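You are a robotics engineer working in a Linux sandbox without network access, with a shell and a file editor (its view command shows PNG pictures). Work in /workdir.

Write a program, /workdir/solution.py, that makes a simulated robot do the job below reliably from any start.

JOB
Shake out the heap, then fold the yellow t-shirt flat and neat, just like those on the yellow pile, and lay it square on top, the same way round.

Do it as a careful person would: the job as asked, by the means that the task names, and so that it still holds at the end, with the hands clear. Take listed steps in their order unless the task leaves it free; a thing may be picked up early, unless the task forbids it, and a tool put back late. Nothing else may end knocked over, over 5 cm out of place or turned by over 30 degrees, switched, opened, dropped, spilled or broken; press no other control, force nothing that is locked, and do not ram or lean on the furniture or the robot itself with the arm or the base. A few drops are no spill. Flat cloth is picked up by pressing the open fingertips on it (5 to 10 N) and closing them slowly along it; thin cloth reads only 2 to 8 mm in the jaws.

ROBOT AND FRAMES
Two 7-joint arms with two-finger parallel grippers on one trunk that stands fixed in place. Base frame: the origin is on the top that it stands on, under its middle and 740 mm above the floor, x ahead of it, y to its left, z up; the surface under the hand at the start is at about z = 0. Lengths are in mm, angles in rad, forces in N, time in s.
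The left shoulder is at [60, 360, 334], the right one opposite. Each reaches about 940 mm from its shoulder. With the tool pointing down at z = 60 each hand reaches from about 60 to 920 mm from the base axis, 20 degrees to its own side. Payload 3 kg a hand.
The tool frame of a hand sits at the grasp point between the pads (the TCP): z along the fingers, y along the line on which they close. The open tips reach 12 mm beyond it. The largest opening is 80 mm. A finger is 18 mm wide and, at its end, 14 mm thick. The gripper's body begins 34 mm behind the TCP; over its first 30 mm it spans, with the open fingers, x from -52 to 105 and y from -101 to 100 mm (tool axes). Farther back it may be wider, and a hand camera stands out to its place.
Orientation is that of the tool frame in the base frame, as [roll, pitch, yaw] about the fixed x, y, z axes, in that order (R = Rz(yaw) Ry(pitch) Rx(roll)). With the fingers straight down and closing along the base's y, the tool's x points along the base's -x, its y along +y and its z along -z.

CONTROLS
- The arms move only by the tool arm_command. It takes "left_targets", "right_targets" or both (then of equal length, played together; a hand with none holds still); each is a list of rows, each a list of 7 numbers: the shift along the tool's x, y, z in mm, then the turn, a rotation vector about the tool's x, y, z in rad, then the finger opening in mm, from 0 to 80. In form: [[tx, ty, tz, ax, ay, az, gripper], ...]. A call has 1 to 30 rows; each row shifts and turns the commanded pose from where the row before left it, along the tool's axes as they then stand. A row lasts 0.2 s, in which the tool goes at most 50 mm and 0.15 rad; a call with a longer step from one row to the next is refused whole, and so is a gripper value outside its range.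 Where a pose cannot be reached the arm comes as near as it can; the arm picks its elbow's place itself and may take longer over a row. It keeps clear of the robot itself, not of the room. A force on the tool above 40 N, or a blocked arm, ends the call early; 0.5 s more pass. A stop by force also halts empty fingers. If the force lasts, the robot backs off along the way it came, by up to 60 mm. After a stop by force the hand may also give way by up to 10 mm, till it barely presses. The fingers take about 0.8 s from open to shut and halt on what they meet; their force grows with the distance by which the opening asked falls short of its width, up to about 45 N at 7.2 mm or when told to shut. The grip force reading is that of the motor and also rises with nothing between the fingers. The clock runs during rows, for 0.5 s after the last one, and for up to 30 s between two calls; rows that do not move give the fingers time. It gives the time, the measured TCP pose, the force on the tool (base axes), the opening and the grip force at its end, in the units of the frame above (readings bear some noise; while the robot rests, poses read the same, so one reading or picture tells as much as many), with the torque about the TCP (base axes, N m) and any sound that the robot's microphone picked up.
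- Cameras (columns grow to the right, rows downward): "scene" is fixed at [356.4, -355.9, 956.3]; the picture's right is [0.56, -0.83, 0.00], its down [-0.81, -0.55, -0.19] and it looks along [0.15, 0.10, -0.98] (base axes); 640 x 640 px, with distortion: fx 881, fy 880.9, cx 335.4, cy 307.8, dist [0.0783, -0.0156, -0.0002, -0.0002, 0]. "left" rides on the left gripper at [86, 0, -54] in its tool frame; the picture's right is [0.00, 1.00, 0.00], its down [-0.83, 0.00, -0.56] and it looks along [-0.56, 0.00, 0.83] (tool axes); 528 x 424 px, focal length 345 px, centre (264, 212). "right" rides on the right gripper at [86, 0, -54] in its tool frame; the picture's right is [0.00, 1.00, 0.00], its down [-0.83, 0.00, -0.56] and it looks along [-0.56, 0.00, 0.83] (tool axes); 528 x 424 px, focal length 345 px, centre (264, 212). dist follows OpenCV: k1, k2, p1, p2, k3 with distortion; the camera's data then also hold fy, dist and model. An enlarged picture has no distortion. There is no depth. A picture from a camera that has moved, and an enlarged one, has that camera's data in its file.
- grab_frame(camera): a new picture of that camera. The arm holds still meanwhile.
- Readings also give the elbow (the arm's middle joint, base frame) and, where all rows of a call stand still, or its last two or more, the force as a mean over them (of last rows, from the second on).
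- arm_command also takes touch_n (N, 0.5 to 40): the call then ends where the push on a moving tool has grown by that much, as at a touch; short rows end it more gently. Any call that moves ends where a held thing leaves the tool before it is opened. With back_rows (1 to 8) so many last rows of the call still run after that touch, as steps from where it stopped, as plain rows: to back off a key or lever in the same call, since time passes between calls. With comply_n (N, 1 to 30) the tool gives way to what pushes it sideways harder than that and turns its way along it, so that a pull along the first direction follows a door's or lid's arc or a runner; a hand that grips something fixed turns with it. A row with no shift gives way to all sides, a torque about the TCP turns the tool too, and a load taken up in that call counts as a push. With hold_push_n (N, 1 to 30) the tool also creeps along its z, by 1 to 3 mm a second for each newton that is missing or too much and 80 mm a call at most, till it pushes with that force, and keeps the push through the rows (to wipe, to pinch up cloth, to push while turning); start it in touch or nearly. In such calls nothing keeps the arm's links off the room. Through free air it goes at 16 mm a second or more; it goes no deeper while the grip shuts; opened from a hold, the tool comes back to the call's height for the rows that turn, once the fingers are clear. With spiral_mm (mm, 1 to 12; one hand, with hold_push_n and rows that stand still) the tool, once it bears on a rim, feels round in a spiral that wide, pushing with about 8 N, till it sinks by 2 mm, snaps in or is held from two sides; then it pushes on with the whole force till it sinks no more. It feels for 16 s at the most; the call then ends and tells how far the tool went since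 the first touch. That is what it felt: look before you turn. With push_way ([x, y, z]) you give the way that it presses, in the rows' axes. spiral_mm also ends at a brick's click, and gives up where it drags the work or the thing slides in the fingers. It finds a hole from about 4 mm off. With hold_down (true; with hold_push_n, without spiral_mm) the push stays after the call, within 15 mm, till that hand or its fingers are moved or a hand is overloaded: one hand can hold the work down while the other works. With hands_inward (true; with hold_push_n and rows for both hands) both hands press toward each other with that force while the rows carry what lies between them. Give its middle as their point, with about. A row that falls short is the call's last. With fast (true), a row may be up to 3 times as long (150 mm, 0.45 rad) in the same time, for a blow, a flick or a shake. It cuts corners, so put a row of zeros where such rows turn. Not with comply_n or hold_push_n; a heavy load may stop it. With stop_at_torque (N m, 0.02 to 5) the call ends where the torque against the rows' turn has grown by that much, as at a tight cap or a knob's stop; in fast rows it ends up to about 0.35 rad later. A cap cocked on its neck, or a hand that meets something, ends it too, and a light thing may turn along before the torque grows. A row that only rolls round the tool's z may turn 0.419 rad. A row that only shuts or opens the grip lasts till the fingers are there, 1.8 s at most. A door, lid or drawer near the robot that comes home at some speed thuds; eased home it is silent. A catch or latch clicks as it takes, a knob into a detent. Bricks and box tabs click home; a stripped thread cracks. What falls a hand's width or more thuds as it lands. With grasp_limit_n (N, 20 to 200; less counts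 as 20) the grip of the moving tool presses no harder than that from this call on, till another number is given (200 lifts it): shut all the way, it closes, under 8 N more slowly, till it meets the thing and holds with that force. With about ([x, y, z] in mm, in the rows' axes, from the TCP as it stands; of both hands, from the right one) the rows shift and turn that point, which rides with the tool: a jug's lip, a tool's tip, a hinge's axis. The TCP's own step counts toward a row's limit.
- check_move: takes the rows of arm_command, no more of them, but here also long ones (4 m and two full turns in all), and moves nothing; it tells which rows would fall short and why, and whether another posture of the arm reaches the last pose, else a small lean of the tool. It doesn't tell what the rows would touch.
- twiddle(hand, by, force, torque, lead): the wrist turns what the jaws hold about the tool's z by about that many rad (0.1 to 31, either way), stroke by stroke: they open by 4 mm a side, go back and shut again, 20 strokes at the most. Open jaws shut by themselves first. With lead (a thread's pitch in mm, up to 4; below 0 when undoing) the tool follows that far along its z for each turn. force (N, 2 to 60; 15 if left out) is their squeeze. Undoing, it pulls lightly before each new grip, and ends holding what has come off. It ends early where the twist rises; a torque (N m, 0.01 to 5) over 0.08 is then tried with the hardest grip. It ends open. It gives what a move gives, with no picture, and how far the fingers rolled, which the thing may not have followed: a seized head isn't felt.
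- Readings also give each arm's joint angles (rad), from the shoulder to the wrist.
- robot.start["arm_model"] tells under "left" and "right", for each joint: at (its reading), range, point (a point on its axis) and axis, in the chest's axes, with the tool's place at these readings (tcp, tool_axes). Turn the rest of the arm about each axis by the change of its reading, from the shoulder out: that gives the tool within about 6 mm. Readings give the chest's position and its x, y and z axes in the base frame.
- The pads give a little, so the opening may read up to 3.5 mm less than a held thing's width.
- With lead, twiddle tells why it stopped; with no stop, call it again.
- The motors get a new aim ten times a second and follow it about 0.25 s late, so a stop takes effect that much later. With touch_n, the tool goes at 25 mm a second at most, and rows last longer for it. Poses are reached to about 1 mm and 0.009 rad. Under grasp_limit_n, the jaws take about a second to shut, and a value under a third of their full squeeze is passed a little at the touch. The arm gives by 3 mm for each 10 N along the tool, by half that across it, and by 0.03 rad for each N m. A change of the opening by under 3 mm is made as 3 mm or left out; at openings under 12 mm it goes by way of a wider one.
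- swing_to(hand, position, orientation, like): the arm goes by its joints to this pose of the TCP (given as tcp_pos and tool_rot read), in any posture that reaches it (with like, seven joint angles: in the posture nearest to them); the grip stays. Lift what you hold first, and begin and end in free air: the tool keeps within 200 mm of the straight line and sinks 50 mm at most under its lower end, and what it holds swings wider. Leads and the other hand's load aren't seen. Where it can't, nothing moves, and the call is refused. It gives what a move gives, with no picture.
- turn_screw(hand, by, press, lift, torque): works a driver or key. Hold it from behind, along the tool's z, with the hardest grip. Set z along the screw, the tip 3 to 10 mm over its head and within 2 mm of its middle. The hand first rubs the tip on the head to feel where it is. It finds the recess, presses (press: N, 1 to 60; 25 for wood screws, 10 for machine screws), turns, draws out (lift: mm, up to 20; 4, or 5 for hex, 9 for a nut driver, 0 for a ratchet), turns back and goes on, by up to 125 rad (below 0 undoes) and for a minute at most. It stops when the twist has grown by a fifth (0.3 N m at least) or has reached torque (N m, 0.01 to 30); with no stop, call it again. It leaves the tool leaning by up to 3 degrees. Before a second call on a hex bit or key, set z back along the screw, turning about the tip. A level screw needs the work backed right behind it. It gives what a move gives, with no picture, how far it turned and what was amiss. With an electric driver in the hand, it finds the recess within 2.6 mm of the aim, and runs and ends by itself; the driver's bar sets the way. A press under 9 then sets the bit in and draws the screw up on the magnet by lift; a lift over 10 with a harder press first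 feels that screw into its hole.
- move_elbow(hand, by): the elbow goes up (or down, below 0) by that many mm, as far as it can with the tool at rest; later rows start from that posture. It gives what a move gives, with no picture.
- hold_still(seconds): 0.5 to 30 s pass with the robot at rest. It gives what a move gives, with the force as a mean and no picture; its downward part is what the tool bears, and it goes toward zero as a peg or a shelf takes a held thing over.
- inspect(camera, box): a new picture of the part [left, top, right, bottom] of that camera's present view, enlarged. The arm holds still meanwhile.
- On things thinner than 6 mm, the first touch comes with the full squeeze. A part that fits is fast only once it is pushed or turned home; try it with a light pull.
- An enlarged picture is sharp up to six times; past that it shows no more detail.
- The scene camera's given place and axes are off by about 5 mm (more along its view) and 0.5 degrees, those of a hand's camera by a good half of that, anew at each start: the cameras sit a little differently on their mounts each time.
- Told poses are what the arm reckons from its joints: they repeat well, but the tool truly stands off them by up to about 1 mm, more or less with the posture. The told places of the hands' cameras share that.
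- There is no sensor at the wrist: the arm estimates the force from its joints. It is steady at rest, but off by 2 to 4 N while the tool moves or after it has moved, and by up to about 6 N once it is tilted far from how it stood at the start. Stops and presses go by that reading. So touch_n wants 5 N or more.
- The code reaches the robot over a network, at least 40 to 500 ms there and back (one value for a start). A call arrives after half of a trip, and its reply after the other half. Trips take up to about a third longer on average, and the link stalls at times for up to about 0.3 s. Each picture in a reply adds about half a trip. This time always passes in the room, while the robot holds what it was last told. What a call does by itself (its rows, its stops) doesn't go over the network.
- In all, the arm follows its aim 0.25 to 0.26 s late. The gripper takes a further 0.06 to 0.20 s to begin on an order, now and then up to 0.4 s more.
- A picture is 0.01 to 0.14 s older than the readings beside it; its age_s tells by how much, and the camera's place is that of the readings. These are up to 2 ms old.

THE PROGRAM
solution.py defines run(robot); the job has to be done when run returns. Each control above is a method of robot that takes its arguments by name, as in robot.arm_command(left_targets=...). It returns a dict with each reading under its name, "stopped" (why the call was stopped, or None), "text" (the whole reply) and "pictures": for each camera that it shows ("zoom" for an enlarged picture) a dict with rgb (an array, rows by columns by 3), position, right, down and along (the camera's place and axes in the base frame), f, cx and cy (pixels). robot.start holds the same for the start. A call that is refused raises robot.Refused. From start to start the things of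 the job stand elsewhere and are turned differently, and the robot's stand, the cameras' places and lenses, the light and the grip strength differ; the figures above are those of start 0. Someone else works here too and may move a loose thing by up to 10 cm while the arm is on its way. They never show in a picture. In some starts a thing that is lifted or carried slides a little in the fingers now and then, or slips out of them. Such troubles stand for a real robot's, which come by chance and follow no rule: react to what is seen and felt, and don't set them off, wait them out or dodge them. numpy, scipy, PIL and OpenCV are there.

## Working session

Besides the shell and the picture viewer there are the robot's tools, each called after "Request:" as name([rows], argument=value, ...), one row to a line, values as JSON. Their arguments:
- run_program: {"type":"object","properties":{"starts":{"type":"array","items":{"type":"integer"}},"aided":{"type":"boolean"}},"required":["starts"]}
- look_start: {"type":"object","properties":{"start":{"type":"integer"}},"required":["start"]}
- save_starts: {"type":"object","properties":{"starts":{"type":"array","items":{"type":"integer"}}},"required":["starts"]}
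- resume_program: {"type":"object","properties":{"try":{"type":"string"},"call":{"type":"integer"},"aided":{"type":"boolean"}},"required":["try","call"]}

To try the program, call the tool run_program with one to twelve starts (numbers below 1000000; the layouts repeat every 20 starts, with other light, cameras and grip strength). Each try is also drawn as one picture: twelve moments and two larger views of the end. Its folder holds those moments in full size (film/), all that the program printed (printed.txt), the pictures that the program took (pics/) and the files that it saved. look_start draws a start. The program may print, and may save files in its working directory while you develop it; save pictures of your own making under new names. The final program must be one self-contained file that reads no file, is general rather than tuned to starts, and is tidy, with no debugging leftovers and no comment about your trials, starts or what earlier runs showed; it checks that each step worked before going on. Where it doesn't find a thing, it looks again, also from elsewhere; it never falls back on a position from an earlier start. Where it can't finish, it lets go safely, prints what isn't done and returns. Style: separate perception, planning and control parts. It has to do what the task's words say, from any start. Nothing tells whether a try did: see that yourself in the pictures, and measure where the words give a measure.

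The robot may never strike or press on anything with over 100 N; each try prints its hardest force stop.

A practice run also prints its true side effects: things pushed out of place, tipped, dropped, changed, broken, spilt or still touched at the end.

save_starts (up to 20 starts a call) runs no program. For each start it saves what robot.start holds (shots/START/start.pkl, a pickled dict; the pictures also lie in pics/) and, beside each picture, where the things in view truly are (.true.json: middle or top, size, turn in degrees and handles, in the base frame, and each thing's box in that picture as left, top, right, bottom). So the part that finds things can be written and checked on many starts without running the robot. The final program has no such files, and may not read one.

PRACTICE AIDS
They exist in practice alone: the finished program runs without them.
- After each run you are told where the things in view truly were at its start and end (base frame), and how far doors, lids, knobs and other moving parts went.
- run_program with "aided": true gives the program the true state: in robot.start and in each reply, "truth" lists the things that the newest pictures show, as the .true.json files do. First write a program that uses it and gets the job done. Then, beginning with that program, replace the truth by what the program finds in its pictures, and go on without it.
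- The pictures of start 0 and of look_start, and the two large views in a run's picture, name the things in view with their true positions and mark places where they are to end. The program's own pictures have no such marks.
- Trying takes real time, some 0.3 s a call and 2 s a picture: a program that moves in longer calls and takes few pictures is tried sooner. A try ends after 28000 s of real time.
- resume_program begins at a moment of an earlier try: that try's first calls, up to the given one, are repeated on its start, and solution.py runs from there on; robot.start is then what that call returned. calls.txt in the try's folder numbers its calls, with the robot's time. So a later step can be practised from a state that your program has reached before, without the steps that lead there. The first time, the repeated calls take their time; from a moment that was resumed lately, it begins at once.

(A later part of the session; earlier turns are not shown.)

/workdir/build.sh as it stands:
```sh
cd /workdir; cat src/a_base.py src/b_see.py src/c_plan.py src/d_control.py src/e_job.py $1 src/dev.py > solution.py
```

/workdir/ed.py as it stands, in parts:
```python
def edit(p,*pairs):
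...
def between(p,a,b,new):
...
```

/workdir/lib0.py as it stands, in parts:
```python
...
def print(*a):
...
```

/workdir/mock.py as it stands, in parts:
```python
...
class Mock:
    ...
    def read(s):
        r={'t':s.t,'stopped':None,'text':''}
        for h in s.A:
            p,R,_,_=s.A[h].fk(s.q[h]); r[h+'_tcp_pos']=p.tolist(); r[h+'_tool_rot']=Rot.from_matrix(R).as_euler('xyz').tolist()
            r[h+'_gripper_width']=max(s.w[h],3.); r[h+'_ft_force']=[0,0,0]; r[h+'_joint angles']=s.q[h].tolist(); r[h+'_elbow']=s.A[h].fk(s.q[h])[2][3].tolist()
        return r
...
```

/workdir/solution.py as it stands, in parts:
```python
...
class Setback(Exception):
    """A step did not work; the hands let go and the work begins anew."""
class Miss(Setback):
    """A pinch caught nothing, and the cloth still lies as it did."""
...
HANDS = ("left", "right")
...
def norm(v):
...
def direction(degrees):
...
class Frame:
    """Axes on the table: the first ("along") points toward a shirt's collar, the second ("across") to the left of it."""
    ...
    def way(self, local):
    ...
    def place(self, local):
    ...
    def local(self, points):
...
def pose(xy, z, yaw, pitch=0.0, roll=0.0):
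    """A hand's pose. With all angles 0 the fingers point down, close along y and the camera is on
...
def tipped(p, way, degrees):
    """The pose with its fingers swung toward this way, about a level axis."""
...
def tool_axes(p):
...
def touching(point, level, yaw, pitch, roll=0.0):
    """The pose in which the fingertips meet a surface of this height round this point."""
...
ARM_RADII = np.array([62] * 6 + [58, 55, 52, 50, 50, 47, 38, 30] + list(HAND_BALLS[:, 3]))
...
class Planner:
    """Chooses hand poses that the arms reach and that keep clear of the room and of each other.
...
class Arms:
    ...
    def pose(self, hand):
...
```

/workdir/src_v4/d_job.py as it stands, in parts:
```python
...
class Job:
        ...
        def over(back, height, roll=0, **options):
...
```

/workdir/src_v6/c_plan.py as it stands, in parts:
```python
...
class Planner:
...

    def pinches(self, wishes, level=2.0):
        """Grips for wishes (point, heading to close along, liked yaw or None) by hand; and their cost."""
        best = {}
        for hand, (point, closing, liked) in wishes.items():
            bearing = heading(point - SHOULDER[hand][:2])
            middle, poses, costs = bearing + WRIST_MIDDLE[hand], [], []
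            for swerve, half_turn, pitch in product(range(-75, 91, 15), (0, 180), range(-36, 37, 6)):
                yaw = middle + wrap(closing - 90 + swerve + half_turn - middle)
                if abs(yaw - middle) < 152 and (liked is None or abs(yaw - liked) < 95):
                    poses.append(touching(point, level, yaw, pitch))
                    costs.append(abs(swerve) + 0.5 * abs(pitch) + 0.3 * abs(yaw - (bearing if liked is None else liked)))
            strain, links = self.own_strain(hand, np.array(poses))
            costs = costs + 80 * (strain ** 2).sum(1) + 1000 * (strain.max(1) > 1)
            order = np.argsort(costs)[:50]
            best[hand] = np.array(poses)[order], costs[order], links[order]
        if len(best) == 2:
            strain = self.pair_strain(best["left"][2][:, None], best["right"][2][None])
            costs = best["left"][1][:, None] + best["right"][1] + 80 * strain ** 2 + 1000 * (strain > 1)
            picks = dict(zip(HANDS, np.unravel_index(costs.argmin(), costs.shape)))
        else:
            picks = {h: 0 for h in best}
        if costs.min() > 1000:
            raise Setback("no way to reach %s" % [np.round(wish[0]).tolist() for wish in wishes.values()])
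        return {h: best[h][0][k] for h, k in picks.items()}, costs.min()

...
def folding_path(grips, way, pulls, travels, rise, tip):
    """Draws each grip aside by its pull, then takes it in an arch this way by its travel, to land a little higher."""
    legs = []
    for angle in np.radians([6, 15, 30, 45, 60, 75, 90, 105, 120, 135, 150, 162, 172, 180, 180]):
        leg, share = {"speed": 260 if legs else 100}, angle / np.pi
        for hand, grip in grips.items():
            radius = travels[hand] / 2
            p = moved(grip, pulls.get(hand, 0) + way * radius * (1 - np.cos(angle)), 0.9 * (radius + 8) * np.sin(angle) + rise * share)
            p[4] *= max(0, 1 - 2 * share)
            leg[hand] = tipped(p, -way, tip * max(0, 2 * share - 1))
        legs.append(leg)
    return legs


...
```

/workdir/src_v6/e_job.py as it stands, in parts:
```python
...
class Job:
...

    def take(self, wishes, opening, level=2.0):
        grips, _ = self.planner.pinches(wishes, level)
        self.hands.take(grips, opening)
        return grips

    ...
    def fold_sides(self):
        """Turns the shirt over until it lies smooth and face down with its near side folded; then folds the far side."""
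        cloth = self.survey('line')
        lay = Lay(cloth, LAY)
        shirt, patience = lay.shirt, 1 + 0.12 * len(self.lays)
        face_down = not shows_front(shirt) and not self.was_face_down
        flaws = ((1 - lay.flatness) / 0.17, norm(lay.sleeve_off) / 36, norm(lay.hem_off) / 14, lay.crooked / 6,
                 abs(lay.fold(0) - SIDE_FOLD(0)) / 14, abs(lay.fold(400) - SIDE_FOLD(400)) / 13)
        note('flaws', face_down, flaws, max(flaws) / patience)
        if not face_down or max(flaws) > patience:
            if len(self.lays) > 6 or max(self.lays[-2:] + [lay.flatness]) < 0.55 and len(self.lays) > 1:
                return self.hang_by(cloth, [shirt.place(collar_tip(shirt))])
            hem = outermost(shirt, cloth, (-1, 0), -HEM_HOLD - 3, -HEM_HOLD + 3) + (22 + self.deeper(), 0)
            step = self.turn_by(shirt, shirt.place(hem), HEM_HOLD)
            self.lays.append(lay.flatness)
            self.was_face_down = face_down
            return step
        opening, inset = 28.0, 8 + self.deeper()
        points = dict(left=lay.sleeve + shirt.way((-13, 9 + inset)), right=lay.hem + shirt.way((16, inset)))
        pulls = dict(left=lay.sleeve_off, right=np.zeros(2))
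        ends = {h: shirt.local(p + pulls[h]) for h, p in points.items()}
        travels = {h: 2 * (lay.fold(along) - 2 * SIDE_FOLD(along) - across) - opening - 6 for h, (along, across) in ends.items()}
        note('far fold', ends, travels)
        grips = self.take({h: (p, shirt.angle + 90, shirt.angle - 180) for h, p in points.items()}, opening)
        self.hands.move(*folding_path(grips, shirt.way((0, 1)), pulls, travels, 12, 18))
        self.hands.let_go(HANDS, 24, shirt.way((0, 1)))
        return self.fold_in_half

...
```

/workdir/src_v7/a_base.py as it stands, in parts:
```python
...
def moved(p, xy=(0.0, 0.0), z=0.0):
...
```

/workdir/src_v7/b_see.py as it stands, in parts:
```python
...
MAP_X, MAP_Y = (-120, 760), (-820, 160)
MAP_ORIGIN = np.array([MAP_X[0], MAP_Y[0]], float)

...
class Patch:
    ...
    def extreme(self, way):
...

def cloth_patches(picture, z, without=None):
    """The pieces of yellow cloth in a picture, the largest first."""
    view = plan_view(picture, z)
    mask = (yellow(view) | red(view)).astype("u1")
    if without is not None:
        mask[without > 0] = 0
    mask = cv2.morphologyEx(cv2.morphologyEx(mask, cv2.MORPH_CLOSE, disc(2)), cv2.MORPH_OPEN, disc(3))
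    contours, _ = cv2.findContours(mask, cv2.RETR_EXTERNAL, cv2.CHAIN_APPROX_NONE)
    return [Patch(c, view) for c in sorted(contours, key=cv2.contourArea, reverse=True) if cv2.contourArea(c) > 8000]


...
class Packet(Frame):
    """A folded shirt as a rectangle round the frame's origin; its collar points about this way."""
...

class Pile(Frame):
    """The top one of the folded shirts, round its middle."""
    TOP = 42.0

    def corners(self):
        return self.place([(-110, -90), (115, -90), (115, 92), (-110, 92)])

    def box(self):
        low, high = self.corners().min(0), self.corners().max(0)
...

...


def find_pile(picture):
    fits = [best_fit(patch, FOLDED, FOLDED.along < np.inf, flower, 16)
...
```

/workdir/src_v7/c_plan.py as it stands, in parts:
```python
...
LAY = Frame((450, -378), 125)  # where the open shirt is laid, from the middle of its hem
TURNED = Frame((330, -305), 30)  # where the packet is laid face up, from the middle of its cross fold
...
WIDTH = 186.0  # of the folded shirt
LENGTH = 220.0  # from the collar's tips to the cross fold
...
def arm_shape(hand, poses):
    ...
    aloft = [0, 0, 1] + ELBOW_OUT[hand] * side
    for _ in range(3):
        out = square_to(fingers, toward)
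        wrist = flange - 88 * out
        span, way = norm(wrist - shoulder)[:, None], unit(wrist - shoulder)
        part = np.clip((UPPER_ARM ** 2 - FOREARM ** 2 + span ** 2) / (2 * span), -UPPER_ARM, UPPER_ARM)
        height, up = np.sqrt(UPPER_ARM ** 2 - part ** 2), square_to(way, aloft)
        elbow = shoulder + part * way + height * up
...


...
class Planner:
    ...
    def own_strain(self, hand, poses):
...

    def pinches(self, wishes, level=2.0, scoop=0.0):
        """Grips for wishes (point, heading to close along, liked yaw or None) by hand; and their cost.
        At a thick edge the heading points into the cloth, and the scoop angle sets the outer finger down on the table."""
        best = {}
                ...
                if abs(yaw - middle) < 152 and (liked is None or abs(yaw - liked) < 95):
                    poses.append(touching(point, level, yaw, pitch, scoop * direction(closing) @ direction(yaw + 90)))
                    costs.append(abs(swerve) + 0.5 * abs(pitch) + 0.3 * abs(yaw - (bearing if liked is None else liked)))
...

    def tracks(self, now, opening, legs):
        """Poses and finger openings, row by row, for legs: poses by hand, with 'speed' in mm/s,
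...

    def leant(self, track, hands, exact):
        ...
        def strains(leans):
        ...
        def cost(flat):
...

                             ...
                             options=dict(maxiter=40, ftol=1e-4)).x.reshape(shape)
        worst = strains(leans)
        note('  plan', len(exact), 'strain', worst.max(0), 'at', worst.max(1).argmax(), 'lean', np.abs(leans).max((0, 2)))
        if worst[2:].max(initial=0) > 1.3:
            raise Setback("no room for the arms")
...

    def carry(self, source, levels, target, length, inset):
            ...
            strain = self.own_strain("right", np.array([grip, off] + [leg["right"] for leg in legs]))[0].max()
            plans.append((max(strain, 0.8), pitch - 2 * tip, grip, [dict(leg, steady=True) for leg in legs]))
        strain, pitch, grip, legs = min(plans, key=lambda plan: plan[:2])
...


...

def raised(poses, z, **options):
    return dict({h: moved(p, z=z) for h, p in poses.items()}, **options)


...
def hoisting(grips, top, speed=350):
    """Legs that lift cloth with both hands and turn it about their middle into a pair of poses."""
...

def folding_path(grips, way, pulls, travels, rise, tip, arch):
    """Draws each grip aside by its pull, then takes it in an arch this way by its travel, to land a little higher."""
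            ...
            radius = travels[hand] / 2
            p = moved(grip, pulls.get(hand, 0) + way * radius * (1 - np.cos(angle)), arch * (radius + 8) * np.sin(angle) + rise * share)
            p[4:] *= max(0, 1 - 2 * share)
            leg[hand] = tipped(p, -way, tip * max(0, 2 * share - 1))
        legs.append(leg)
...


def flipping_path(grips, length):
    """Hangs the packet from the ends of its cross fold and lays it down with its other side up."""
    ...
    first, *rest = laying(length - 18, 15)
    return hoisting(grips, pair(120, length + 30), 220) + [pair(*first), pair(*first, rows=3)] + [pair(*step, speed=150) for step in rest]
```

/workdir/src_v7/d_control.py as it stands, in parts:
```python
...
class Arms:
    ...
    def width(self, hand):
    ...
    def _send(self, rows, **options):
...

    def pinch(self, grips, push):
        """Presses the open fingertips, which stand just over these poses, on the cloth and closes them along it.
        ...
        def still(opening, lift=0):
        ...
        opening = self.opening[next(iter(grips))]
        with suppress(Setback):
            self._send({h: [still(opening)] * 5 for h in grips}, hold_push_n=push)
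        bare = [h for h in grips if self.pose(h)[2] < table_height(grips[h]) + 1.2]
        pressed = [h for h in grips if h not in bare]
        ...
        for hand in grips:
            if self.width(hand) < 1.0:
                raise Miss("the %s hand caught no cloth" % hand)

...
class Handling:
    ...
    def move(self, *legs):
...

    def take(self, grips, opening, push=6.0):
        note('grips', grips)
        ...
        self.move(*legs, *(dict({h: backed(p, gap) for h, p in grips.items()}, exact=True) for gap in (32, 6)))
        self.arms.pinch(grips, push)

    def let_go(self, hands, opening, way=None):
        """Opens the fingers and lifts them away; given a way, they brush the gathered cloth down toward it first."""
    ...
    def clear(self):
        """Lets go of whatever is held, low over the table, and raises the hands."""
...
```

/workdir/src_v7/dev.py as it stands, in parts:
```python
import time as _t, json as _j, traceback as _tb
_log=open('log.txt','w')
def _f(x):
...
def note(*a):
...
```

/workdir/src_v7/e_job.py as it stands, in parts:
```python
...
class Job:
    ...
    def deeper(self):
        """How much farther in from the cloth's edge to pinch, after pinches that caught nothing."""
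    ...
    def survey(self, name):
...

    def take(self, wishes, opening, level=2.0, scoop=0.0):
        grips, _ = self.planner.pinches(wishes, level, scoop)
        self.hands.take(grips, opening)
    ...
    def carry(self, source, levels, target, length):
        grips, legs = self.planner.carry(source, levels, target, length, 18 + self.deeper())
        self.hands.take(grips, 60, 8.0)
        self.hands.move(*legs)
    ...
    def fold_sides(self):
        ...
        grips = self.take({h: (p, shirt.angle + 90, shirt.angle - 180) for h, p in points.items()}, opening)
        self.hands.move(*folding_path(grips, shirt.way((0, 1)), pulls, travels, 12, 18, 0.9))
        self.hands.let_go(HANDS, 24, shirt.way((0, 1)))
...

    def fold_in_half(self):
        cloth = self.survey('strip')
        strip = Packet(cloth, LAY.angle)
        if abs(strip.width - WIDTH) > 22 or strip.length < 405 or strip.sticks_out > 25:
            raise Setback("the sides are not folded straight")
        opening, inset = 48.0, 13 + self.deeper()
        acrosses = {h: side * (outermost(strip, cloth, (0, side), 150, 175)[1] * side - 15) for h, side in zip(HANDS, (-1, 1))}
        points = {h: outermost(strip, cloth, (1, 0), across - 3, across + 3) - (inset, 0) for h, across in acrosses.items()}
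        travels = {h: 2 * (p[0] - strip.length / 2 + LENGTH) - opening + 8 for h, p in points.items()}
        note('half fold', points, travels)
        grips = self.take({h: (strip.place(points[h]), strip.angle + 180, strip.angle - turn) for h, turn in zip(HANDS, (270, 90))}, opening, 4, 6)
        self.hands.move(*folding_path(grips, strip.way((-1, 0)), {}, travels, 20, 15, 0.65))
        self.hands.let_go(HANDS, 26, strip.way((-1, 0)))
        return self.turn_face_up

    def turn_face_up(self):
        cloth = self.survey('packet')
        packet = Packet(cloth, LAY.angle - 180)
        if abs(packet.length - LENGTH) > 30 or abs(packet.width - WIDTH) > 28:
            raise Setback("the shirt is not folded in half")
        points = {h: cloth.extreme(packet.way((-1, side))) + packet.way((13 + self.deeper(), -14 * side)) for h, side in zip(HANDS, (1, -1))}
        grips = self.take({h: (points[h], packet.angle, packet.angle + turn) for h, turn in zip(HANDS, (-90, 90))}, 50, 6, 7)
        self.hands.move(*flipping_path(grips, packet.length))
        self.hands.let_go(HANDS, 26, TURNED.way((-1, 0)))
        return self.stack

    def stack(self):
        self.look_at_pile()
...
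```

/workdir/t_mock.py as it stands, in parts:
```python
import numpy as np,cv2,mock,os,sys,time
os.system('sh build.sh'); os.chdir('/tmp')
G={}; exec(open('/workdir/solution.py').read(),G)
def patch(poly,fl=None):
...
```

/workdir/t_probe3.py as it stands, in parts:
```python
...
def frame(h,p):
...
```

View /workdir/start0/pics/000_scene.png

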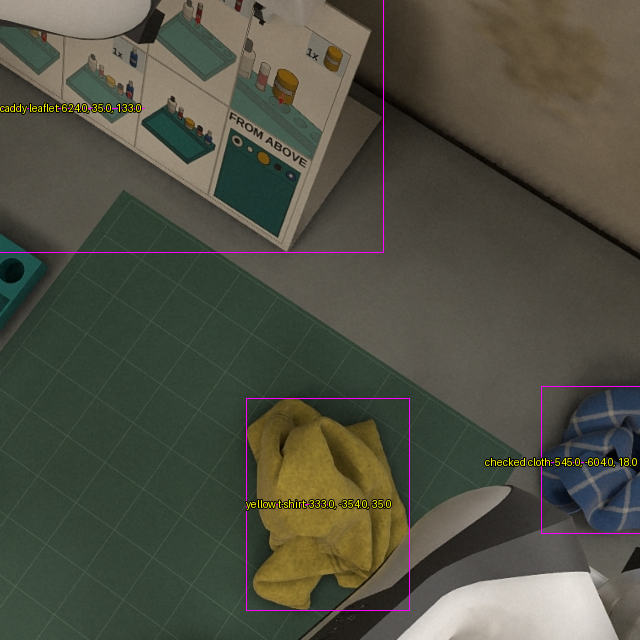

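View /workdir/view/strips.png

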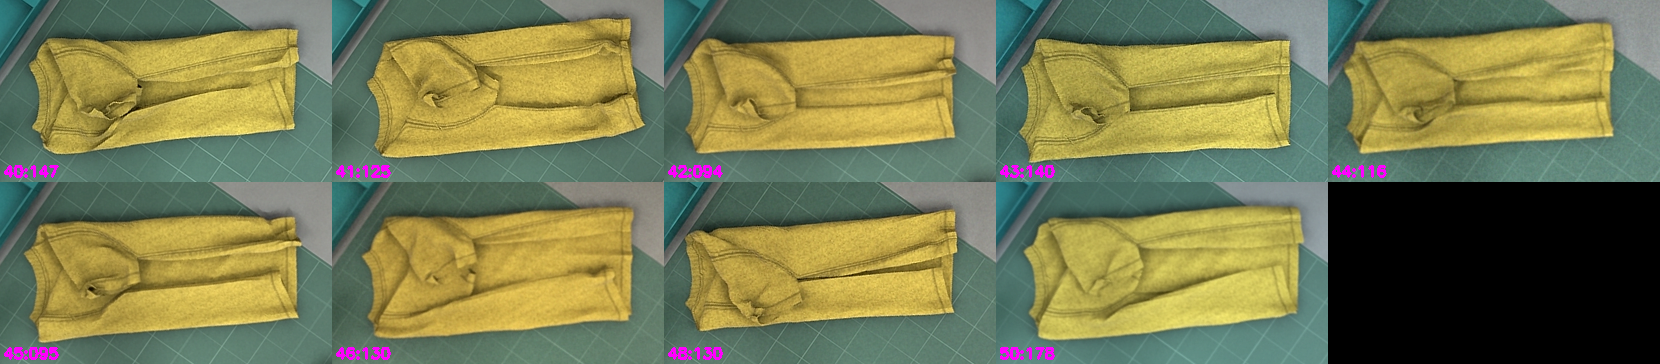

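View /workdir/view/packets.png

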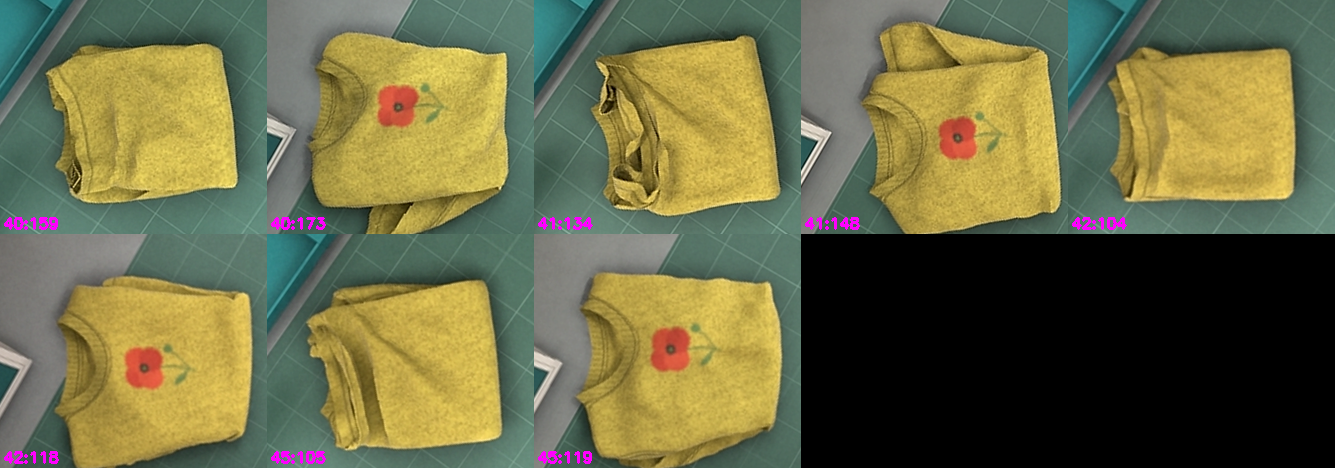

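```bash
cd /workdir && ls runs/020_start42/pics | head -40; grep -n "" runs/020_start42/log.txt | sed -n '/look strip/,/look stacked/p' | cut -c1-260
```

```text
000_left.json
000_left.png
000_right.json
000_right.png
000_scene.json
000_scene.png
006_right.json
006_right.png
009_right.json
009_right.png
021_right.json
021_right.png
032_right.json
032_right.png
043_right.json
043_right.png
054_right.json
054_right.png
070_right.json
070_right.png
083_right.json
083_right.png
094_right.json
094_right.png
104_right.json
104_right.png
115_right.json
115_right.png
118_right.json
118_right.png
127_right.json
127_right.png
130_right.json
130_right.png
138_right.json
138_right.png
140_right.json
140_right.png
142_right.json
142_right.png
144:look strip 73390
145:packet [309 -192] 127 size 429 174 out 7.46 full 0.98
146:half fold {left:357 right:346}
147:grips {left:[492 -313 16.90 -128 -24 0.00] right:[377 -393 15.17 37 6.00 0.00]}
148:  plan 18 strain [0.00 0.79 0.74 0.36 0.00 0.00 0.53] at 17 lean [8.58 7.95]
149: #70 t=221.2/1555  l[495 -309 21] w34.1 F[-1, 2, 3] q3=-0.1 e[250 95 357] r[375 -392 21] w33.7 F[-1, 2, 3] q3=-0.2 e[222 -349 617] 
150: #71 t=222.8/1573 PUSH l[494 -310 19.00] w34.1 F[0, 1, 5] q3=-0.1 e[250 95 353] r[375 -392 18.70] w33.7 F[0, 1, 4] q3=-0.2 e[226 -349 615] 
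151: #72 t=224.7/1595 PUSH l[494 -312 18.90] w2.9 F[0, -1, 7] q3=-0.1 e[250 95 351] r[375 -391 17.40] w2.9 F[-1, 0, 4] q3=-0.2 e[227 -350 615] 
152:  plan 15 strain [0.00 0.00 0.27 0.43 0.00 0.00 0.55] at 14 lean [29 28]
153: #73 t=230.2/1669  l[277 -26 34] w2.7 F[1, 0, 3] q3=0.5 e[218 221 584] r[170 -115 33] w2.9 F[-2, 0, 2] q3=0.7 e[166 -267 629] 
154:  plan 5 strain [0.00 0.00 0.23 0.43 0.00 0.00 0.56] at 0 lean [2.95 0.62]
155: #74 t=233.1/1701  l[263 -7.10 127] w21.7 F[2, 1, 2] q3=1.4 e[166 316 640] r[156 -97 128] w21.8 F[0, 0, 3] q3=0.9 e[-11.10 -319 650] 
156:STEP turn_face_up
157:  plan 15 strain [0.00 0.00 0.00 0.38 0.00 0.00 0.33] at 0 lean [6.22 4.14]
158: #75 t=238.9/1707  l[480 230 420] w80.0 F[0, -2, 1] q3=2.4 e[76 490 633] r[431 -241 498] w80.0 F[0, 0, 1] q3=0.1 e[97 -346 658] 
159: #76 t=243.8/1712 swing_to l[480 230 420] w80.0 F[0, -1, 0] q3=0.0 e[23 371 658] r[431 -241 498] w80.0 F[0, 0, 1] q3=0.1 e[97 -346 658] 
160: #77 TRUE right [[219 -13.00 6.00] [194 -58 10.00] [284 -68 10.00] [238 -114 18.00]] [196 -27 2.00] 0.26 38 box [[131 -86 14.00] [254 -244 21] [385 -145 6.00] [232 15.00 2.00]]
161:look packet 38173
162:packet [252 -114] 125 size 223 179 out 5.61 full 0.96
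163:grips {left:[372 -151 16.48 -145 -18.00 0.00] right:[253 -236 16.90 20 24 0.00]}
164:  plan 18 strain [0.00 0.00 0.00 0.57 0.00 0.00 0.85] at 16 lean [13.91 6.58]
165: #78 t=251.1/1731  l[373 -151 23] w46.0 F[-1, 0, 3] q3=0.5 e[282 202 514] r[256 -236 23] w46.0 F[0, -2, 5] q3=0.3 e[191 -306 628] 
166: #79 t=252.7/1755 PUSH l[373 -151 22] w46.0 F[0, -1, 6] q3=0.5 e[282 201 514] r[256 -235 22] w45.9 F[0, -2, 7] q3=0.3 e[191 -306 628] 
167: #80 t=259.6/1867 PUSH l[372 -152 22] w3.4 F[-1, -1, 6] q3=0.5 e[282 201 513] r[256 -235 23] w6.2 F[2, 2, 6] q3=0.3 e[190 -306 629] 
168:  plan 40 strain [0.00 0.00 0.08 0.42 0.00 0.27 0.44] at 0 lean [16.00 30]
169: #81 t=267.6/1979  l[406 -136 165] w3.0 F[4, 0, 1] q3=0.5 e[204 245 604] r[492 -260 166] w5.5 F[-2, 0, 2] q3=-0.1 e[126 -347 654] 
170: #82 t=270.3/2019  l[278 -228 29] w3.0 F[1, -2, 1] q3=-0.0 e[131 100 518] r[363 -352 29] w5.3 F[0, 0, 5] q3=-0.1 e[207 -341 625] 
171:  plan 5 strain [0.00 0.00 0.01 0.80 0.00 0.00 0.13] at 3 lean [0.11 5.98]
172: #83 t=272.3/2046  l[257 -241 123] w26.0 F[1, 1, 2] q3=-0.2 e[83 139 574] r[343 -366 122] w26.3 F[-1, 0, 1] q3=-0.2 e[84 -375 659] 
173:STEP stack
174:  plan 18 strain [0.00 0.00 0.00 0.17 0.00 0.00 0.57] at 1 lean [10.98 12.78]
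175: #84 t=277.4/2052  l[481 229 418] w79.7 F[2, 0, 0] q3=-0.8 e[76 488 634] r[250 -550 380] w80.0 F[0, 2, 2] q3=0.1 e[-23 -292 642] 
176: #85 t=279.8/2056 swing_to l[480 230 420] w79.7 F[0, -1, 1] q3=0.0 e[22 371 658] r[251 -549 380] w80.0 F[0, 2, 2] q3=0.1 e[-23 -292 642] 
177: #86 TRUE right [[392 -111 2.00] [484 -277 13.00] [416 -188 24] [437 -212 11.00]] [488 -189 2.00] 0.31 40 box [[268 -217 7.00] [345 -371 14.00] [528 -279 3.00] [413 -94 23]]
178:pile [[[247 -580] 6.65 0.95] [[386 -272] 27 0.33]]
179:  plan 7 strain [0.00 0.00 0.00 0.00] at 0 lean [0.00]
180: #87 t=282.9/2060  r[430 -240 499] w80.0 F[0, 1, 1] q3=0.5 e[93 -327 657] 
181: #88 t=284.6/2062 swing_to l[480 230 420] w79.7 F[1, -2, 1] q3=0.0 e[21 372 658] r[431 -240 500] w80.0 F[-1, 0, 1] q3=0.1 e[96 -347 658] 
182: #89 TRUE right [[392 -111 2.00] [484 -277 13.00] [416 -188 24] [437 -212 11.00]] [488 -189 2.00] 0.31 40 box [[268 -217 7.00] [345 -371 14.00] [528 -279 3.00] [413 -94 23]]
183:look turned 45616
184:packet [392 -241] 28 size 233 212 out 15.22 full 0.92
185:flower [11.51 -4.01] 5.44
186:carry plan 0.80 -17 [304 -292 23 -62 33 0.00] [165 -594 71 -68 30 29]
187:grips {right:[304 -292 23 -62 33 0.00]}
188:  plan 10 strain [0.76 0.00 0.00 0.00] at 8 lean [10.27]
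189: #90 t=288.4/2070  r[303 -296 28] w60.1 F[-1, 1, 2] q3=0.1 e[204 -355 627] 
190: #91 t=290.0/2088 PUSH r[301 -293 24] w60.1 F[0, 0, 2] q3=0.1 e[210 -353 624] 
191: #92 t=292.4/2110 PUSH r[301 -291 21] w2.3 F[-1, -2, 8] q3=0.1 e[214 -352 622] 
192:  plan 40 strain [0.69 0.00 0.64 0.00] at 0 lean [0.00]
193: #93 t=299.1/2179  r[328 -574 194] w2.3 F[-3, 0, 2] q3=-0.4 e[66 -401 658] 
194: #94 t=302.0/2212  r[165 -593 72] w2.3 F[-1, 0, 2] q3=-0.7 e[117 -471 636] 
195:  plan 5 strain [0.00 0.00 0.61 0.00] at 0 lean [0.21]
196: #95 t=304.0/2229  r[141 -596 166] w26.4 F[-1, 0, 2] q3=-0.7 e[-0.90 -378 654] 
197:STEP inspect
198:  plan 12 strain [0.20 0.00 0.00 0.00] at 2 lean [8.37]
199: #96 t=307.2/2232  r[432 -240 499] w80.0 F[-2, 2, 1] q3=0.4 e[96 -336 658] 
200: #97 TRUE right [[357 -583 43] [388 -601 30] [375 -559 31] [362 -502 21]] [390 -566 58] 0.25 95 box [[169 -566 60] [230 -660 49] [407 -624 43] [358 -452 41]]
201:  plan 6 strain [0.00 0.00 0.00 0.00] at 0 lean [0.00]
202: #98 t=309.8/2236  r[249 -550 381] w80.0 F[0, 1, 2] q3=-0.1 e[-38 -316 642] 
203: #99 TRUE right [[357 -583 43] [388 -601 30] [375 -559 31] [362 -502 21]] [390 -566 58] 0.25 95 box [[169 -566 60] [230 -660 49] [407 -624 43] [358 -452 41]]
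204:look stacked
```

```bash
cd /workdir && grep -h -A1 "half fold" runs/020_*/log.txt | grep grips; grep -h -A1 "^packet.* size 2" runs/020_*/log.txt | grep grips
cat > e1.py <<'EOF'
from ed import *
between('src/e_job.py','    def fold_in_half','    def stack','''    def fold_in_half(self):
        cloth = self.survey('strip')
        strip = Packet(cloth, LAY.angle)
        if abs(strip.width - WIDTH) > 30 or strip.length < 405 or strip.sticks_out > 25:
            raise Setback("the sides are not folded straight")
        opening = 34.0
        grips = self.planner.side_by_side(strip, end_corners(strip, cloth, 11 + self.deeper(), 12), 2.0)
        travels = {h: 2 * (strip.length / 2 - LENGTH - strip.local(p[:2])[0]) - opening - 12 for h, p in grips.items()}
        note('half fold', travels)
        self.hands.take(grips, opening)
        self.hands.move(*steady(folding_path(grips, strip.way((1, 0)), {}, travels, 18)))
        self.hands.let_go(HANDS, 22, strip.way((1, 0)))
        return self.turn_face_up

    def turn_face_up(self):
        cloth = self.survey('packet')
        packet = Packet(cloth, LAY.angle)
        if abs(packet.length - LENGTH) > 30 or abs(packet.width - WIDTH) > 28:
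            raise Setback("the shirt is not folded in half")
        grips = self.planner.side_by_side(packet, end_corners(packet, cloth, 13 + self.deeper(), 14), 8.0, 6.0)
        self.hands.take(grips, 50, 8.0, 4.3)
        self.hands.move(*steady(flipping_path(grips, packet.length)))
        self.hands.let_go(HANDS, 26, TURNED.way((-1, 0)))
        return self.stack

''')
edit('src/e_job.py',("travels, 12, 18, 0.9))","travels, 12, 18))"),("self.hands.take(grips, 60, 8.0)","self.hands.take(grips, 60, 8.0, 3.6)"))
edit('src/b_see.py',('''class Pile(Frame):''','''def end_corners(packet, patch, along, across):
    """For each hand, a point this far inside its corner of the end that is not the collar's."""
    return {h: patch.extreme(packet.way((-1, side))) + packet.way((along, -side * across)) for h, side in zip(HANDS, (-1, 1))}


class Pile(Frame):'''))
edit('src/c_plan.py',
('''    def pinches(self, wishes, level=2.0, scoop=0.0):
        """Grips for wishes (point, heading to close along, liked yaw or None) by hand; and their cost.
        At a thick edge the heading points into the cloth, and the scoop angle sets the outer finger down on the table."""''',
'''    def pinches(self, wishes, level=2.0):
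        """Grips for wishes (point, heading to close along, liked yaw or None) by hand; and their cost."""'''),
("touching(point, level, yaw, pitch, scoop * direction(closing) @ direction(yaw + 90))","touching(point, level, yaw, pitch)"),
('''    def tracks(self''','''    def side_by_side(self, frame, points, level, scoop=0.0):
        """Grips close together that shut along this frame, moved along it as far as the left arm's reach calls for.
        At a thick edge, the scoop angle sets the outer fingers down on the table."""
        for swerve, shift in [(0, 0), (6, 0)] + [(12, shift) for shift in range(0, 50, 5)]:
            left, right = (points[h] + frame.way((shift, 0)) for h in HANDS)
            grips = dict(left=touching(left, level, frame.angle - 270 + swerve, -22, -scoop),
                         right=touching(right, level, frame.angle - 90, 22, scoop))
            if self.own_strain("left", grips["left"][None])[0].max() < 0.8:
                return grips
        raise Setback("the left hand cannot reach its corner")

    def tracks(self'''),
("grip, [dict(leg, steady=True) for leg in legs]))","grip, steady(legs)))"),
('''def raised(poses''','''def steady(legs):
    return [dict(leg, steady=True) for leg in legs]


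def raised(poses'''),
("def folding_path(grips, way, pulls, travels, rise, tip, arch):","def folding_path(grips, way, pulls, travels, rise, tip=0.0):"),
("arch * (radius + 8)","0.9 * (radius + 8)"),
("            p[4:] *= max(0, 1 - 2 * share)\n","            p[4] *= max(0, 1 - 2 * share) if tip else 1\n"),
)
edit('src/e_job.py',("def take(self, wishes, opening, level=2.0, scoop=0.0):","def take(self, wishes, opening, level=2.0):"),("pinches(wishes, level, scoop)","pinches(wishes, level)"))
edit('src/d_control.py',
("def pinch(self, grips, push):","def pinch(self, grips, push, least):"),
('''        with suppress(Setback):
            self._send({h: [still(opening)] * 5 for h in grips}, hold_push_n=push)
''','''        for _ in range(3):
            with suppress(Setback):
                self._send({h: [still(opening)] * 5 for h in grips}, hold_push_n=push)
            if all(self.readings[h + "_ft_force"] @ tool_axes(p)[:, 2] < 3 - push for h, p in grips.items()):
                break
'''),
('''            if self.width(hand) < 1.0:
                raise Miss("the %s hand caught no cloth" % hand)''','''            if self.width(hand) < least:
                raise Miss("the %s hand caught too little cloth" % hand)'''),
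("def take(self, grips, opening, push=6.0):","def take(self, grips, opening, push=6.0, least=1.0):"),
("self.arms.pinch(grips, push)","self.arms.pinch(grips, push, least)"))
edit('src/dev.py',("_log=open('log.txt','w')","_log=open('log.txt','w'); _log.write(_t.strftime('%H:%M:%S\\n'))"))
EOF
python3 e1.py
cat > t_back.py <<'EOF'
import numpy as np,cv2,mock,os,sys,time
os.system('sh build.sh'); os.chdir('/tmp')
G={}; exec(open('/workdir/solution.py').read(),G)
def patch(poly,fl=None):
    m=np.zeros((980,880),'u1'); cv2.fillPoly(m,[(np.array(poly)-G['MAP_ORIGIN']).astype('i4')],1)
    c=cv2.findContours(m,cv2.RETR_EXTERNAL,cv2.CHAIN_APPROX_NONE)[0][0]; P=G['Patch'](c,np.zeros((980,880,3),'u1')); P.prints=lambda least=0:[fl] if fl else []; return P
F=G['Frame']; T=G['TURNED']; R=np.array([(-1,-1),(1,-1),(1,1),(-1,1)])/2
for (pc,hd),(o,a,w) in list(zip((((250,-575),7),((102,-553),11),((103,-566),-4),((190,-576),-10)),(((309,-192),127,174),((325,-210),121,165),((300,-205),131,190),((330,-190),125,160))))[:int(sys.argv[1])]:
  P=G['Pile'](pc,hd); P.hides=lambda *a:None; G['find_pile']=lambda p:P; S=F(o,a)
  it=iter([patch(S.place(R*(430,w))),patch(S.place(R*(220,w+5)+[105,0])),patch(T.place(R*(228,190)+[113,0]),T)]); G['cloth_patches']=lambda *a,**k:[next(it)]
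  G['note']=lambda *a:print(' '.join(G['_f'](x) for x in a)) if len(sys.argv)>2 or a[0] in('SETBACK','carry plan','grips') or (a[0]=='  plan' and max(a[3])>0.7) else None
  M=mock.Mock(verbose=len(sys.argv)>2); J=G['Job'](M); J.planner.pile=P; J.hands.clear()
  try: J.fold_in_half(); J.turn_face_up(); J.stack()
  except G['Setback'] as e: print('SETBACK',e)
  print()
EOF
sed -i 's/max(s.w\[h\],3.)/max(s.w[h],5.)/; s/_ft_force.\]=\[0,0,0\]/_ft_force'"'"']=[0,0,8]/' mock.py; python3 t_back.py 4
```

```text
grips {left:[507 -316 16.90 -98 -24 0.00] right:[391 -392 15.90 52 -12.00 0.00]}
grips {left:[523 -306 16.48 -79 -18.00 0.00] right:[408 -414 16.48 56 -18.00 0.00]}
grips {left:[492 -313 16.90 -128 -24 0.00] right:[377 -393 15.17 37 6.00 0.00]}
grips {left:[491 -319 16.90 -115 -24 0.00] right:[370 -404 14.30 35 0.00 0.00]}
grips {left:[502 -291 15.90 -111 -12.00 0.00] right:[372 -386 15.17 39 -6.00 0.00]}
grips {left:[497 -319 16.48 -110 -18.00 0.00] right:[386 -404 15.17 40 -6.00 0.00]}
grips {left:[515 -314 16.90 -97 -24 0.00] right:[381 -403 14.30 38 0.00 0.00]}
grips {left:[517 -318 16.90 -96 -24 0.00] right:[395 -401 15.90 39 -12.00 0.00]}
grips {left:[384 -134 16.90 -136 -24 0.00] right:[277 -239 16.90 29 24 0.00]}
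grips {left:[388 -141 16.48 -137 -18.00 0.00] right:[267 -254 16.90 28 24 0.00]}
grips {left:[372 -151 16.48 -145 -18.00 0.00] right:[253 -236 16.90 20 24 0.00]}
grips {left:[378 -144 16.90 -140 -24 0.00] right:[252 -249 17.15 25 30 0.00]}
   SWING right [-0.3  -0.16  0.48  1.76  0.18  2.1   0.2 ] -> [ 0.11 -0.14  0.11  1.76  0.15  2.09  0.25]
grips {left:[490 -304 16.78 -131 -22 0.00] right:[370 -395 16.78 37 22 0.00]}
  plan 18 strain [0.00 0.67 0.56 0.25 0.00 0.00 0.92] at 17 lean [8.89 8.98]
  plan 15 strain [0.00 0.59 1.00 0.91 0.00 1.28 1.76] at 13 lean [0.00 0.00]
SETBACK no room for the arms

   SWING right [-0.3  -0.16  0.48  1.76  0.18  2.1   0.2 ] -> [ 0.11 -0.14  0.11  1.76  0.15  2.09  0.25]
grips {left:[472 -312 16.78 -137 -22 0.00] right:[351 -386 16.78 31 22 0.00]}
  plan 18 strain [0.00 0.75 0.13 0.32 0.00 0.00 1.13] at 17 lean [11.59 7.96]
  plan 15 strain [0.00 0.69 0.00 0.86 0.00 0.00 1.66] at 13 lean [0.00 0.00]
SETBACK no room for the arms

   SWING right [-0.3  -0.16  0.48  1.76  0.18  2.1   0.2 ] -> [ 0.11 -0.14  0.11  1.76  0.15  2.09  0.25]
grips {left:[498 -302 16.78 -127 -22 0.00] right:[373 -412 16.78 41 22 0.00]}
  plan 18 strain [0.00 0.61 1.09 0.11 0.00 0.00 0.66] at 16 lean [7.44 7.21]
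  plan 15 strain [0.00 0.54 1.00 1.51 0.00 1.75 1.59] at 9 lean [0.00 0.00]
SETBACK no room for the arms

   SWING right [-0.3  -0.16  0.48  1.76  0.18  2.1   0.2 ] -> [ 0.11 -0.14  0.11  1.76  0.15  2.09  0.25]
grips {left:[492 -300 16.78 -133 -22 0.00] right:[382 -379 16.78 35 22 0.00]}
  plan 18 strain [0.00 0.70 0.66 0.20 0.00 0.00 1.07] at 16 lean [8.70 12.60]
  plan 15 strain [0.00 0.63 0.83 0.43 0.00 0.00 1.74] at 13 lean [0.00 0.00]
SETBACK no room for the arms
```

```bash
cd /workdir && grep -v "^ #" runs/022*/log.txt | cut -c1-220; cat > t_k2.py <<'EOF'
import numpy as np,os
os.chdir('/tmp'); G={}; exec(open('/workdir/solution.py').read(),G); globals().update({k:v for k,v in G.items() if not k.startswith('__')})
S=Frame((315,-197),127); P=Planner()
def pair(along,z,d,a,b,ra,rb,yl=-270):
    return dict(left=tipped(pose(S.place((along,-d/2)),z,S.angle+yl,-a),-S.way((1,0)),ra),right=tipped(pose(S.place((along,d/2)),z,S.angle-90,b),-S.way((1,0)),rb))
def show(name,p):
    l,r=(P.own_strain(h,p[h][None]) for h in HANDS)
    D=norm(l[1][0][:,None]-r[1][0])-ARM_RADII[:,None]-ARM_RADII; i=np.unravel_index(D.argmin(),D.shape)
    return '%4.0f(%d,%d)%.1f/%.1f'%(D.min(),*i,r[0][0,0],r[0][0,2])
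for d,a,b,r0,r1 in [(135,20,15,18,-10),(120,20,15,18,-10),(120,30,25,18,-10),(120,30,25,18,10),(120,40,25,18,-20),(120,20,35,18,-20),(105,35,35,18,-15),(120,10,30,18,-15),(150,22,22,0,0),(150,22,15,0,0),(150,22,15,0,-10),(150,22,15,0,-20)]:
    print(d,a,b,r0,r1,*[show('',pair(-205+175*(1-np.cos(t)),55+140*np.sin(t),d,a,b,r0+(r1-r0)*t/np.pi,0)) for t in np.radians([0,45,90,120,150,180])],show('',pair(150,35,d,a,b,r1,0)))
EOF
python3 t_k2.py
```

```text
===== 135 20 15 18 -10
   start l[0.8, 1.1, 0.3, 1.2, 0.2, 0.6, -1.8] r[0.0, 0.1, -0.1, 2.8, -0.4, 0.4, -0.4]
   end l[0.0, 0.6, 0.9, 2.4, -0.2, 0.5, -1.4] r[0.7, 0.0, 0.5, 3.0, 0.3, 0.4, 0.2]
===== 120 20 15 18 -10
   start l[0.6, 1.1, 0.5, 1.2, -0.1, 0.6, -1.7] r[0.1, 0.2, -0.2, 2.8, -0.4, 0.4, -0.4]
   end l[-0.0, 0.7, 0.9, 2.4, -0.3, 0.6, -1.3] r[0.7, 0.1, 0.4, 2.9, 0.2, 0.4, 0.2]
===== 120 30 25 18 -10
   start l[0.5, 1.3, 0.7, 1.2, -0.2, 0.6, -1.8] r[0.1, 0.2, -0.2, 2.7, -0.4, 0.6, -0.3]
   end l[-0.3, 0.9, 1.0, 2.4, -0.5, 0.6, -1.3] r[0.7, 0.1, 0.3, 2.8, 0.2, 0.6, 0.2]
===== 120 30 25 18 10
   start l[0.6, 1.2, 0.6, 1.2, 0.1, 0.6, -1.9] r[-0.2, 0.2, 0.1, 2.7, -0.5, 0.7, -0.2]
   end l[-0.1, 0.7, 1.0, 2.6, 0.1, 0.1, -1.9] r[0.4, 0.1, 0.6, 2.8, 0.1, 0.6, 0.3]
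===== 120 40 25 18 -20
   start l[0.5, 1.3, 0.6, 1.1, 0.2, 0.7, -2.0] r[-0.2, 0.2, 0.1, 2.7, -0.5, 0.7, -0.2]
   end l[-0.3, 1.0, 1.0, 2.3, -0.3, 0.8, -1.4] r[0.3, 0.1, 0.7, 2.8, 0.1, 0.6, 0.3]
===== 120 20 35 18 -20
   FAIL the right hand fell short l[0.6, 1.1, 0.5, 1.2, -0.1, 0.6, -1.7] r[-1.1, 0.3, 1.0, 2.6, -0.8, 1.1, -0.0]

===== 105 35 35 18 -15
   start l[0.5, 1.3, 0.7, 1.1, 0.0, 0.7, -1.9] r[1.8, -1.1, -1.8, 2.5, -1.2, 1.6, 0.3]
   FAIL the left hand fell short l[0.5, 1.3, 0.7, 1.2, 0.0, 0.7, -1.9] r[1.8, -1.0, -1.7, 2.5, -1.2, 1.6, 0.3]

===== 120 10 30 18 -15
   FAIL the right hand fell short l[0.7, 1.1, 0.4, 1.2, -0.3, 0.5, -1.5] r[-0.2, 0.0, 0.2, 2.7, -0.4, 0.9, -0.3]

135 20 15 18 -10   10(11,11)0.0/0.0    8(11,11)0.4/0.0   26(11,14)1.1/0.0   10(11,14)1.3/1.1   -8(11,14)1.2/0.0  -24(11,14)0.9/0.0  -26(11,14)0.7/0.0
120 20 15 18 -10   -4(11,11)0.0/0.0   -5(11,11)0.3/0.0   21(11,15)1.0/0.0    5(11,14)1.2/1.0  -15(11,14)1.1/0.0  -34(11,14)0.7/0.0  -36(11,14)0.5/0.0
120 30 25 18 -10   -7(11,11)0.0/0.0   -4(11,11)0.0/0.0   -8(11,14)0.2/0.0  -27(11,14)0.3/0.0  -50(11,14)0.2/0.0  -70(11,14)0.0/0.0  -73(11,14)0.0/0.0
120 30 25 18 10   -7(11,11)0.0/0.0   -9(11,11)0.0/0.0   10(11,11)0.2/0.0   -6(11,14)0.3/0.0  -36(11,14)0.2/0.0  -75(11,14)0.0/0.0  -73(11,14)0.0/0.0
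120 40 25 18 -20   15(11,14)0.0/0.0    5(11,14)0.0/0.0  -16(11,14)0.2/0.0  -28(11,14)0.3/0.0  -33(11,14)0.2/0.0  -24(11,14)0.0/0.0  -23(11,14)0.0/0.0
120 20 35 18 -20  -55(11,11)0.0/0.0  -61(11,11)0.0/0.0  -41(15,14)0.0/0.0  -35(15,14)0.0/0.0  -34(10,14)0.0/0.0  -47(10,14)0.0/0.0  -48(10,14)0.0/0.0
105 35 35 18 -15  -34(11,11)0.0/0.0  -27(11,11)0.0/0.0  -22(11,14)0.0/0.0  -40(11,14)0.0/0.0  -54(11,14)0.0/0.0  -54(11,14)0.0/0.0  -51(11,14)0.0/0.0
120 10 30 18 -15  -30(11,11)0.0/0.0  -57(11,11)0.0/0.0  -53(15,14)0.0/0.0  -50(15,14)0.0/0.0  -38(15,14)0.0/0.0  -37(10,14)0.0/0.0  -37(10,14)0.0/0.0
150 22 22 0 0    3(11,14)0.0/0.0    4(11,14)0.0/0.0    3(11,14)0.7/0.0   -1(11,14)0.9/0.9  -10(11,14)0.8/0.0  -26(11,14)0.5/0.0  -31(11,14)0.3/0.0
150 22 15 0 0   22(11,14)0.0/0.0   23(11,14)0.6/0.0   22(11,14)1.3/0.1   18(11,14)1.5/1.2    8(11,14)1.4/0.2   -6(11,14)1.0/0.0  -12(11,14)0.8/0.0
150 22 15 0 -10   22(11,14)0.0/0.0   18(11,14)0.6/0.0   12(11,14)1.3/0.1    5(11,14)1.5/1.2   -4(11,14)1.4/0.2  -13(11,14)1.0/0.0  -15(11,14)0.8/0.0
150 22 15 0 -20   22(11,14)0.0/0.0   13(11,14)0.6/0.0    4(11,14)1.3/0.1   -3(11,14)1.5/1.2  -10(11,14)1.4/0.2  -14(11,14)1.0/0.0  -15(11,14)0.8/0.0
```

```bash
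cd /workdir && cat > e1.py <<'EOF'
from ed import *
between('src/c_plan.py','def folding_path','def flipping_path','''def arch(grips, way, travels, rise):
    """Poses that take each grip in an arch this way by its travel, to land a little higher; and how far along each is."""
    for share in np.array([6, 15, 30, 45, 60, 75, 90, 105, 120, 135, 150, 162, 172, 180, 180]) / 180:
        out, up = (1 - np.cos(np.pi * share)) / 2, 0.9 * np.sin(np.pi * share)
        yield share, {h: moved(p, way * travels[h] * out, (travels[h] / 2 + 8) * up + rise * share) for h, p in grips.items()}


def side_folding_path(grips, way, pulls, travels):
    """Draws each grip aside by its pull, which smooths the cloth, and folds it over."""
    legs = []
    for share, poses in arch({h: moved(p, pulls[h]) for h, p in grips.items()}, way, travels, 12):
        poses = {h: tipped(pose(p, p[2], p[3], p[4] * max(0, 1 - 2 * share)), -way, 18 * max(0, 2 * share - 1)) for h, p in poses.items()}
        legs.append(dict(poses, speed=260 if legs else 100))
    return legs


def halving_path(grips, strip, travels):
    """Takes the hem over to the collar. The arch bows away from the right arm's base, and the hands lean less at its end."""
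    legs = []
    for share, poses in arch(grips, strip.way((1, 0)), travels, 24):
        bow = strip.way((0, -22 * np.sin(np.pi * share)))
        poses = {h: pose(p[:2] + bow, p[2], p[3], p[4] * (1 - 0.22 * share ** 2)) for h, p in poses.items()}
        legs.append(dict(poses, speed=260 if legs else 100))
    return steady(legs)


''')
edit('src/c_plan.py',("frame.angle - 90, 22, scoop)","frame.angle - 90, lean, scoop)"),("def side_by_side(self, frame, points, level, scoop=0.0):","def side_by_side(self, frame, points, level, lean, scoop=0.0):"),
("        At a thick edge, the scoop","        The right hand leans this much away from its base. At a thick edge, the scoop"),
("        worst = strains(leans)\n","        worst = strains(leans)\n        worst[:, -1] *= 0.7\n"),
("    return hoisting(grips, pair(120, length + 30), 220) + [pair(*first), pair(*first, rows=3)] + [pair(*step, speed=150) for step in rest]",
 "    return steady(hoisting(grips, pair(120, length + 30), 220) + [pair(*first), pair(*first, rows=3)] + [pair(*step, speed=150) for step in rest])"))
edit('src/e_job.py',("*steady(folding_path(grips, strip.way((1, 0)), {}, travels, 18))","*halving_path(grips, strip, travels)"),
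("*folding_path(grips, shirt.way((0, 1)), pulls, travels, 12, 18)","*side_folding_path(grips, shirt.way((0, 1)), pulls, travels)"),
("*steady(flipping_path(grips, packet.length))","*flipping_path(grips, packet.length)"),
("11 + self.deeper(), 12), 2.0)","11 + self.deeper(), 12), 2.0, 18)"),("14), 8.0, 6.0)","14), 8.0, 22, 6.0)"))
EOF
python3 e1.py; python3 t_back.py 4
```

```text
   SWING right [-0.3  -0.16  0.48  1.76  0.18  2.1   0.2 ] -> [ 0.11 -0.14  0.11  1.76  0.15  2.09  0.25]
grips {left:[490 -304 16.78 -131 -22 0.00] right:[370 -396 16.48 37 18.00 0.00]}
  plan 15 strain [0.00 0.59 0.88 1.08 0.00 1.17 0.56] at 8 lean [0.00 0.00]
  plan 5 strain [0.00 0.00 0.00 0.88 0.00 0.00 0.52] at 0 lean [3.39 6.95]
grips {left:[366 -139 23 -143 -22 -6.00] right:[246 -229 23 37 22 6.00]}
  plan 20 strain [0.00 0.00 0.00 0.74 0.00 0.00 0.87] at 19 lean [3.72 4.75]
  plan 40 strain [0.00 0.00 1.59 1.10 0.00 1.70 0.83] at 27 lean [0.00 0.00]
SETBACK no room for the arms

   SWING right [-0.3  -0.16  0.48  1.76  0.18  2.1   0.2 ] -> [ 0.11 -0.14  0.11  1.76  0.15  2.09  0.25]
grips {left:[472 -312 16.78 -137 -22 0.00] right:[351 -386 16.48 31 18.00 0.00]}
  plan 18 strain [0.00 0.75 0.13 0.36 0.00 0.00 0.70] at 17 lean [10.08 5.92]
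  plan 15 strain [0.00 0.70 0.17 1.05 0.00 0.40 0.77] at 10 lean [0.00 0.00]
  plan 5 strain [0.00 0.00 0.00 0.97 0.00 0.00 0.74] at 0 lean [6.01 7.92]
grips {left:[384 -165 23 -149 -22 -6.00] right:[262 -239 23 31 22 6.00]}
  plan 18 strain [0.00 0.00 0.00 0.58 0.00 0.00 1.00] at 17 lean [13.01 8.01]
  plan 40 strain [0.00 0.00 1.81 0.92 0.00 1.85 0.96] at 25 lean [0.00 0.00]
SETBACK no room for the arms

   SWING right [-0.3  -0.16  0.48  1.76  0.18  2.1   0.2 ] -> [ 0.11 -0.14  0.11  1.76  0.15  2.09  0.25]
grips {left:[498 -302 16.78 -127 -22 0.00] right:[373 -412 16.48 41 18.00 0.00]}
  plan 18 strain [0.00 0.61 1.09 0.15 0.00 0.00 0.33] at 16 lean [6.97 4.48]
  plan 15 strain [0.00 0.53 1.26 1.77 0.00 2.38 0.32] at 9 lean [0.00 0.00]
SETBACK no room for the arms

   SWING right [-0.3  -0.16  0.48  1.76  0.18  2.1   0.2 ] -> [ 0.11 -0.14  0.11  1.76  0.15  2.09  0.25]
grips {left:[492 -300 16.78 -133 -22 0.00] right:[381 -379 16.48 35 18.00 0.00]}
  plan 18 strain [0.00 0.70 0.66 0.25 0.00 0.00 0.67] at 17 lean [7.15 8.94]
  plan 15 strain [0.00 0.64 0.95 0.63 0.00 0.00 0.73] at 2 lean [0.00 0.00]
  plan 5 strain [0.00 0.00 0.00 0.53 0.00 0.00 0.70] at 0 lean [6.03 4.50]
grips {left:[384 -143 23 -145 -22 -6.00] right:[271 -222 23 35 22 6.00]}
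  plan 20 strain [0.00 0.00 0.00 0.51 0.00 0.00 0.98] at 19 lean [3.08 3.41]
  plan 40 strain [0.00 0.00 1.87 0.53 0.00 2.02 0.94] at 25 lean [0.00 0.00]
SETBACK no room for the arms
```

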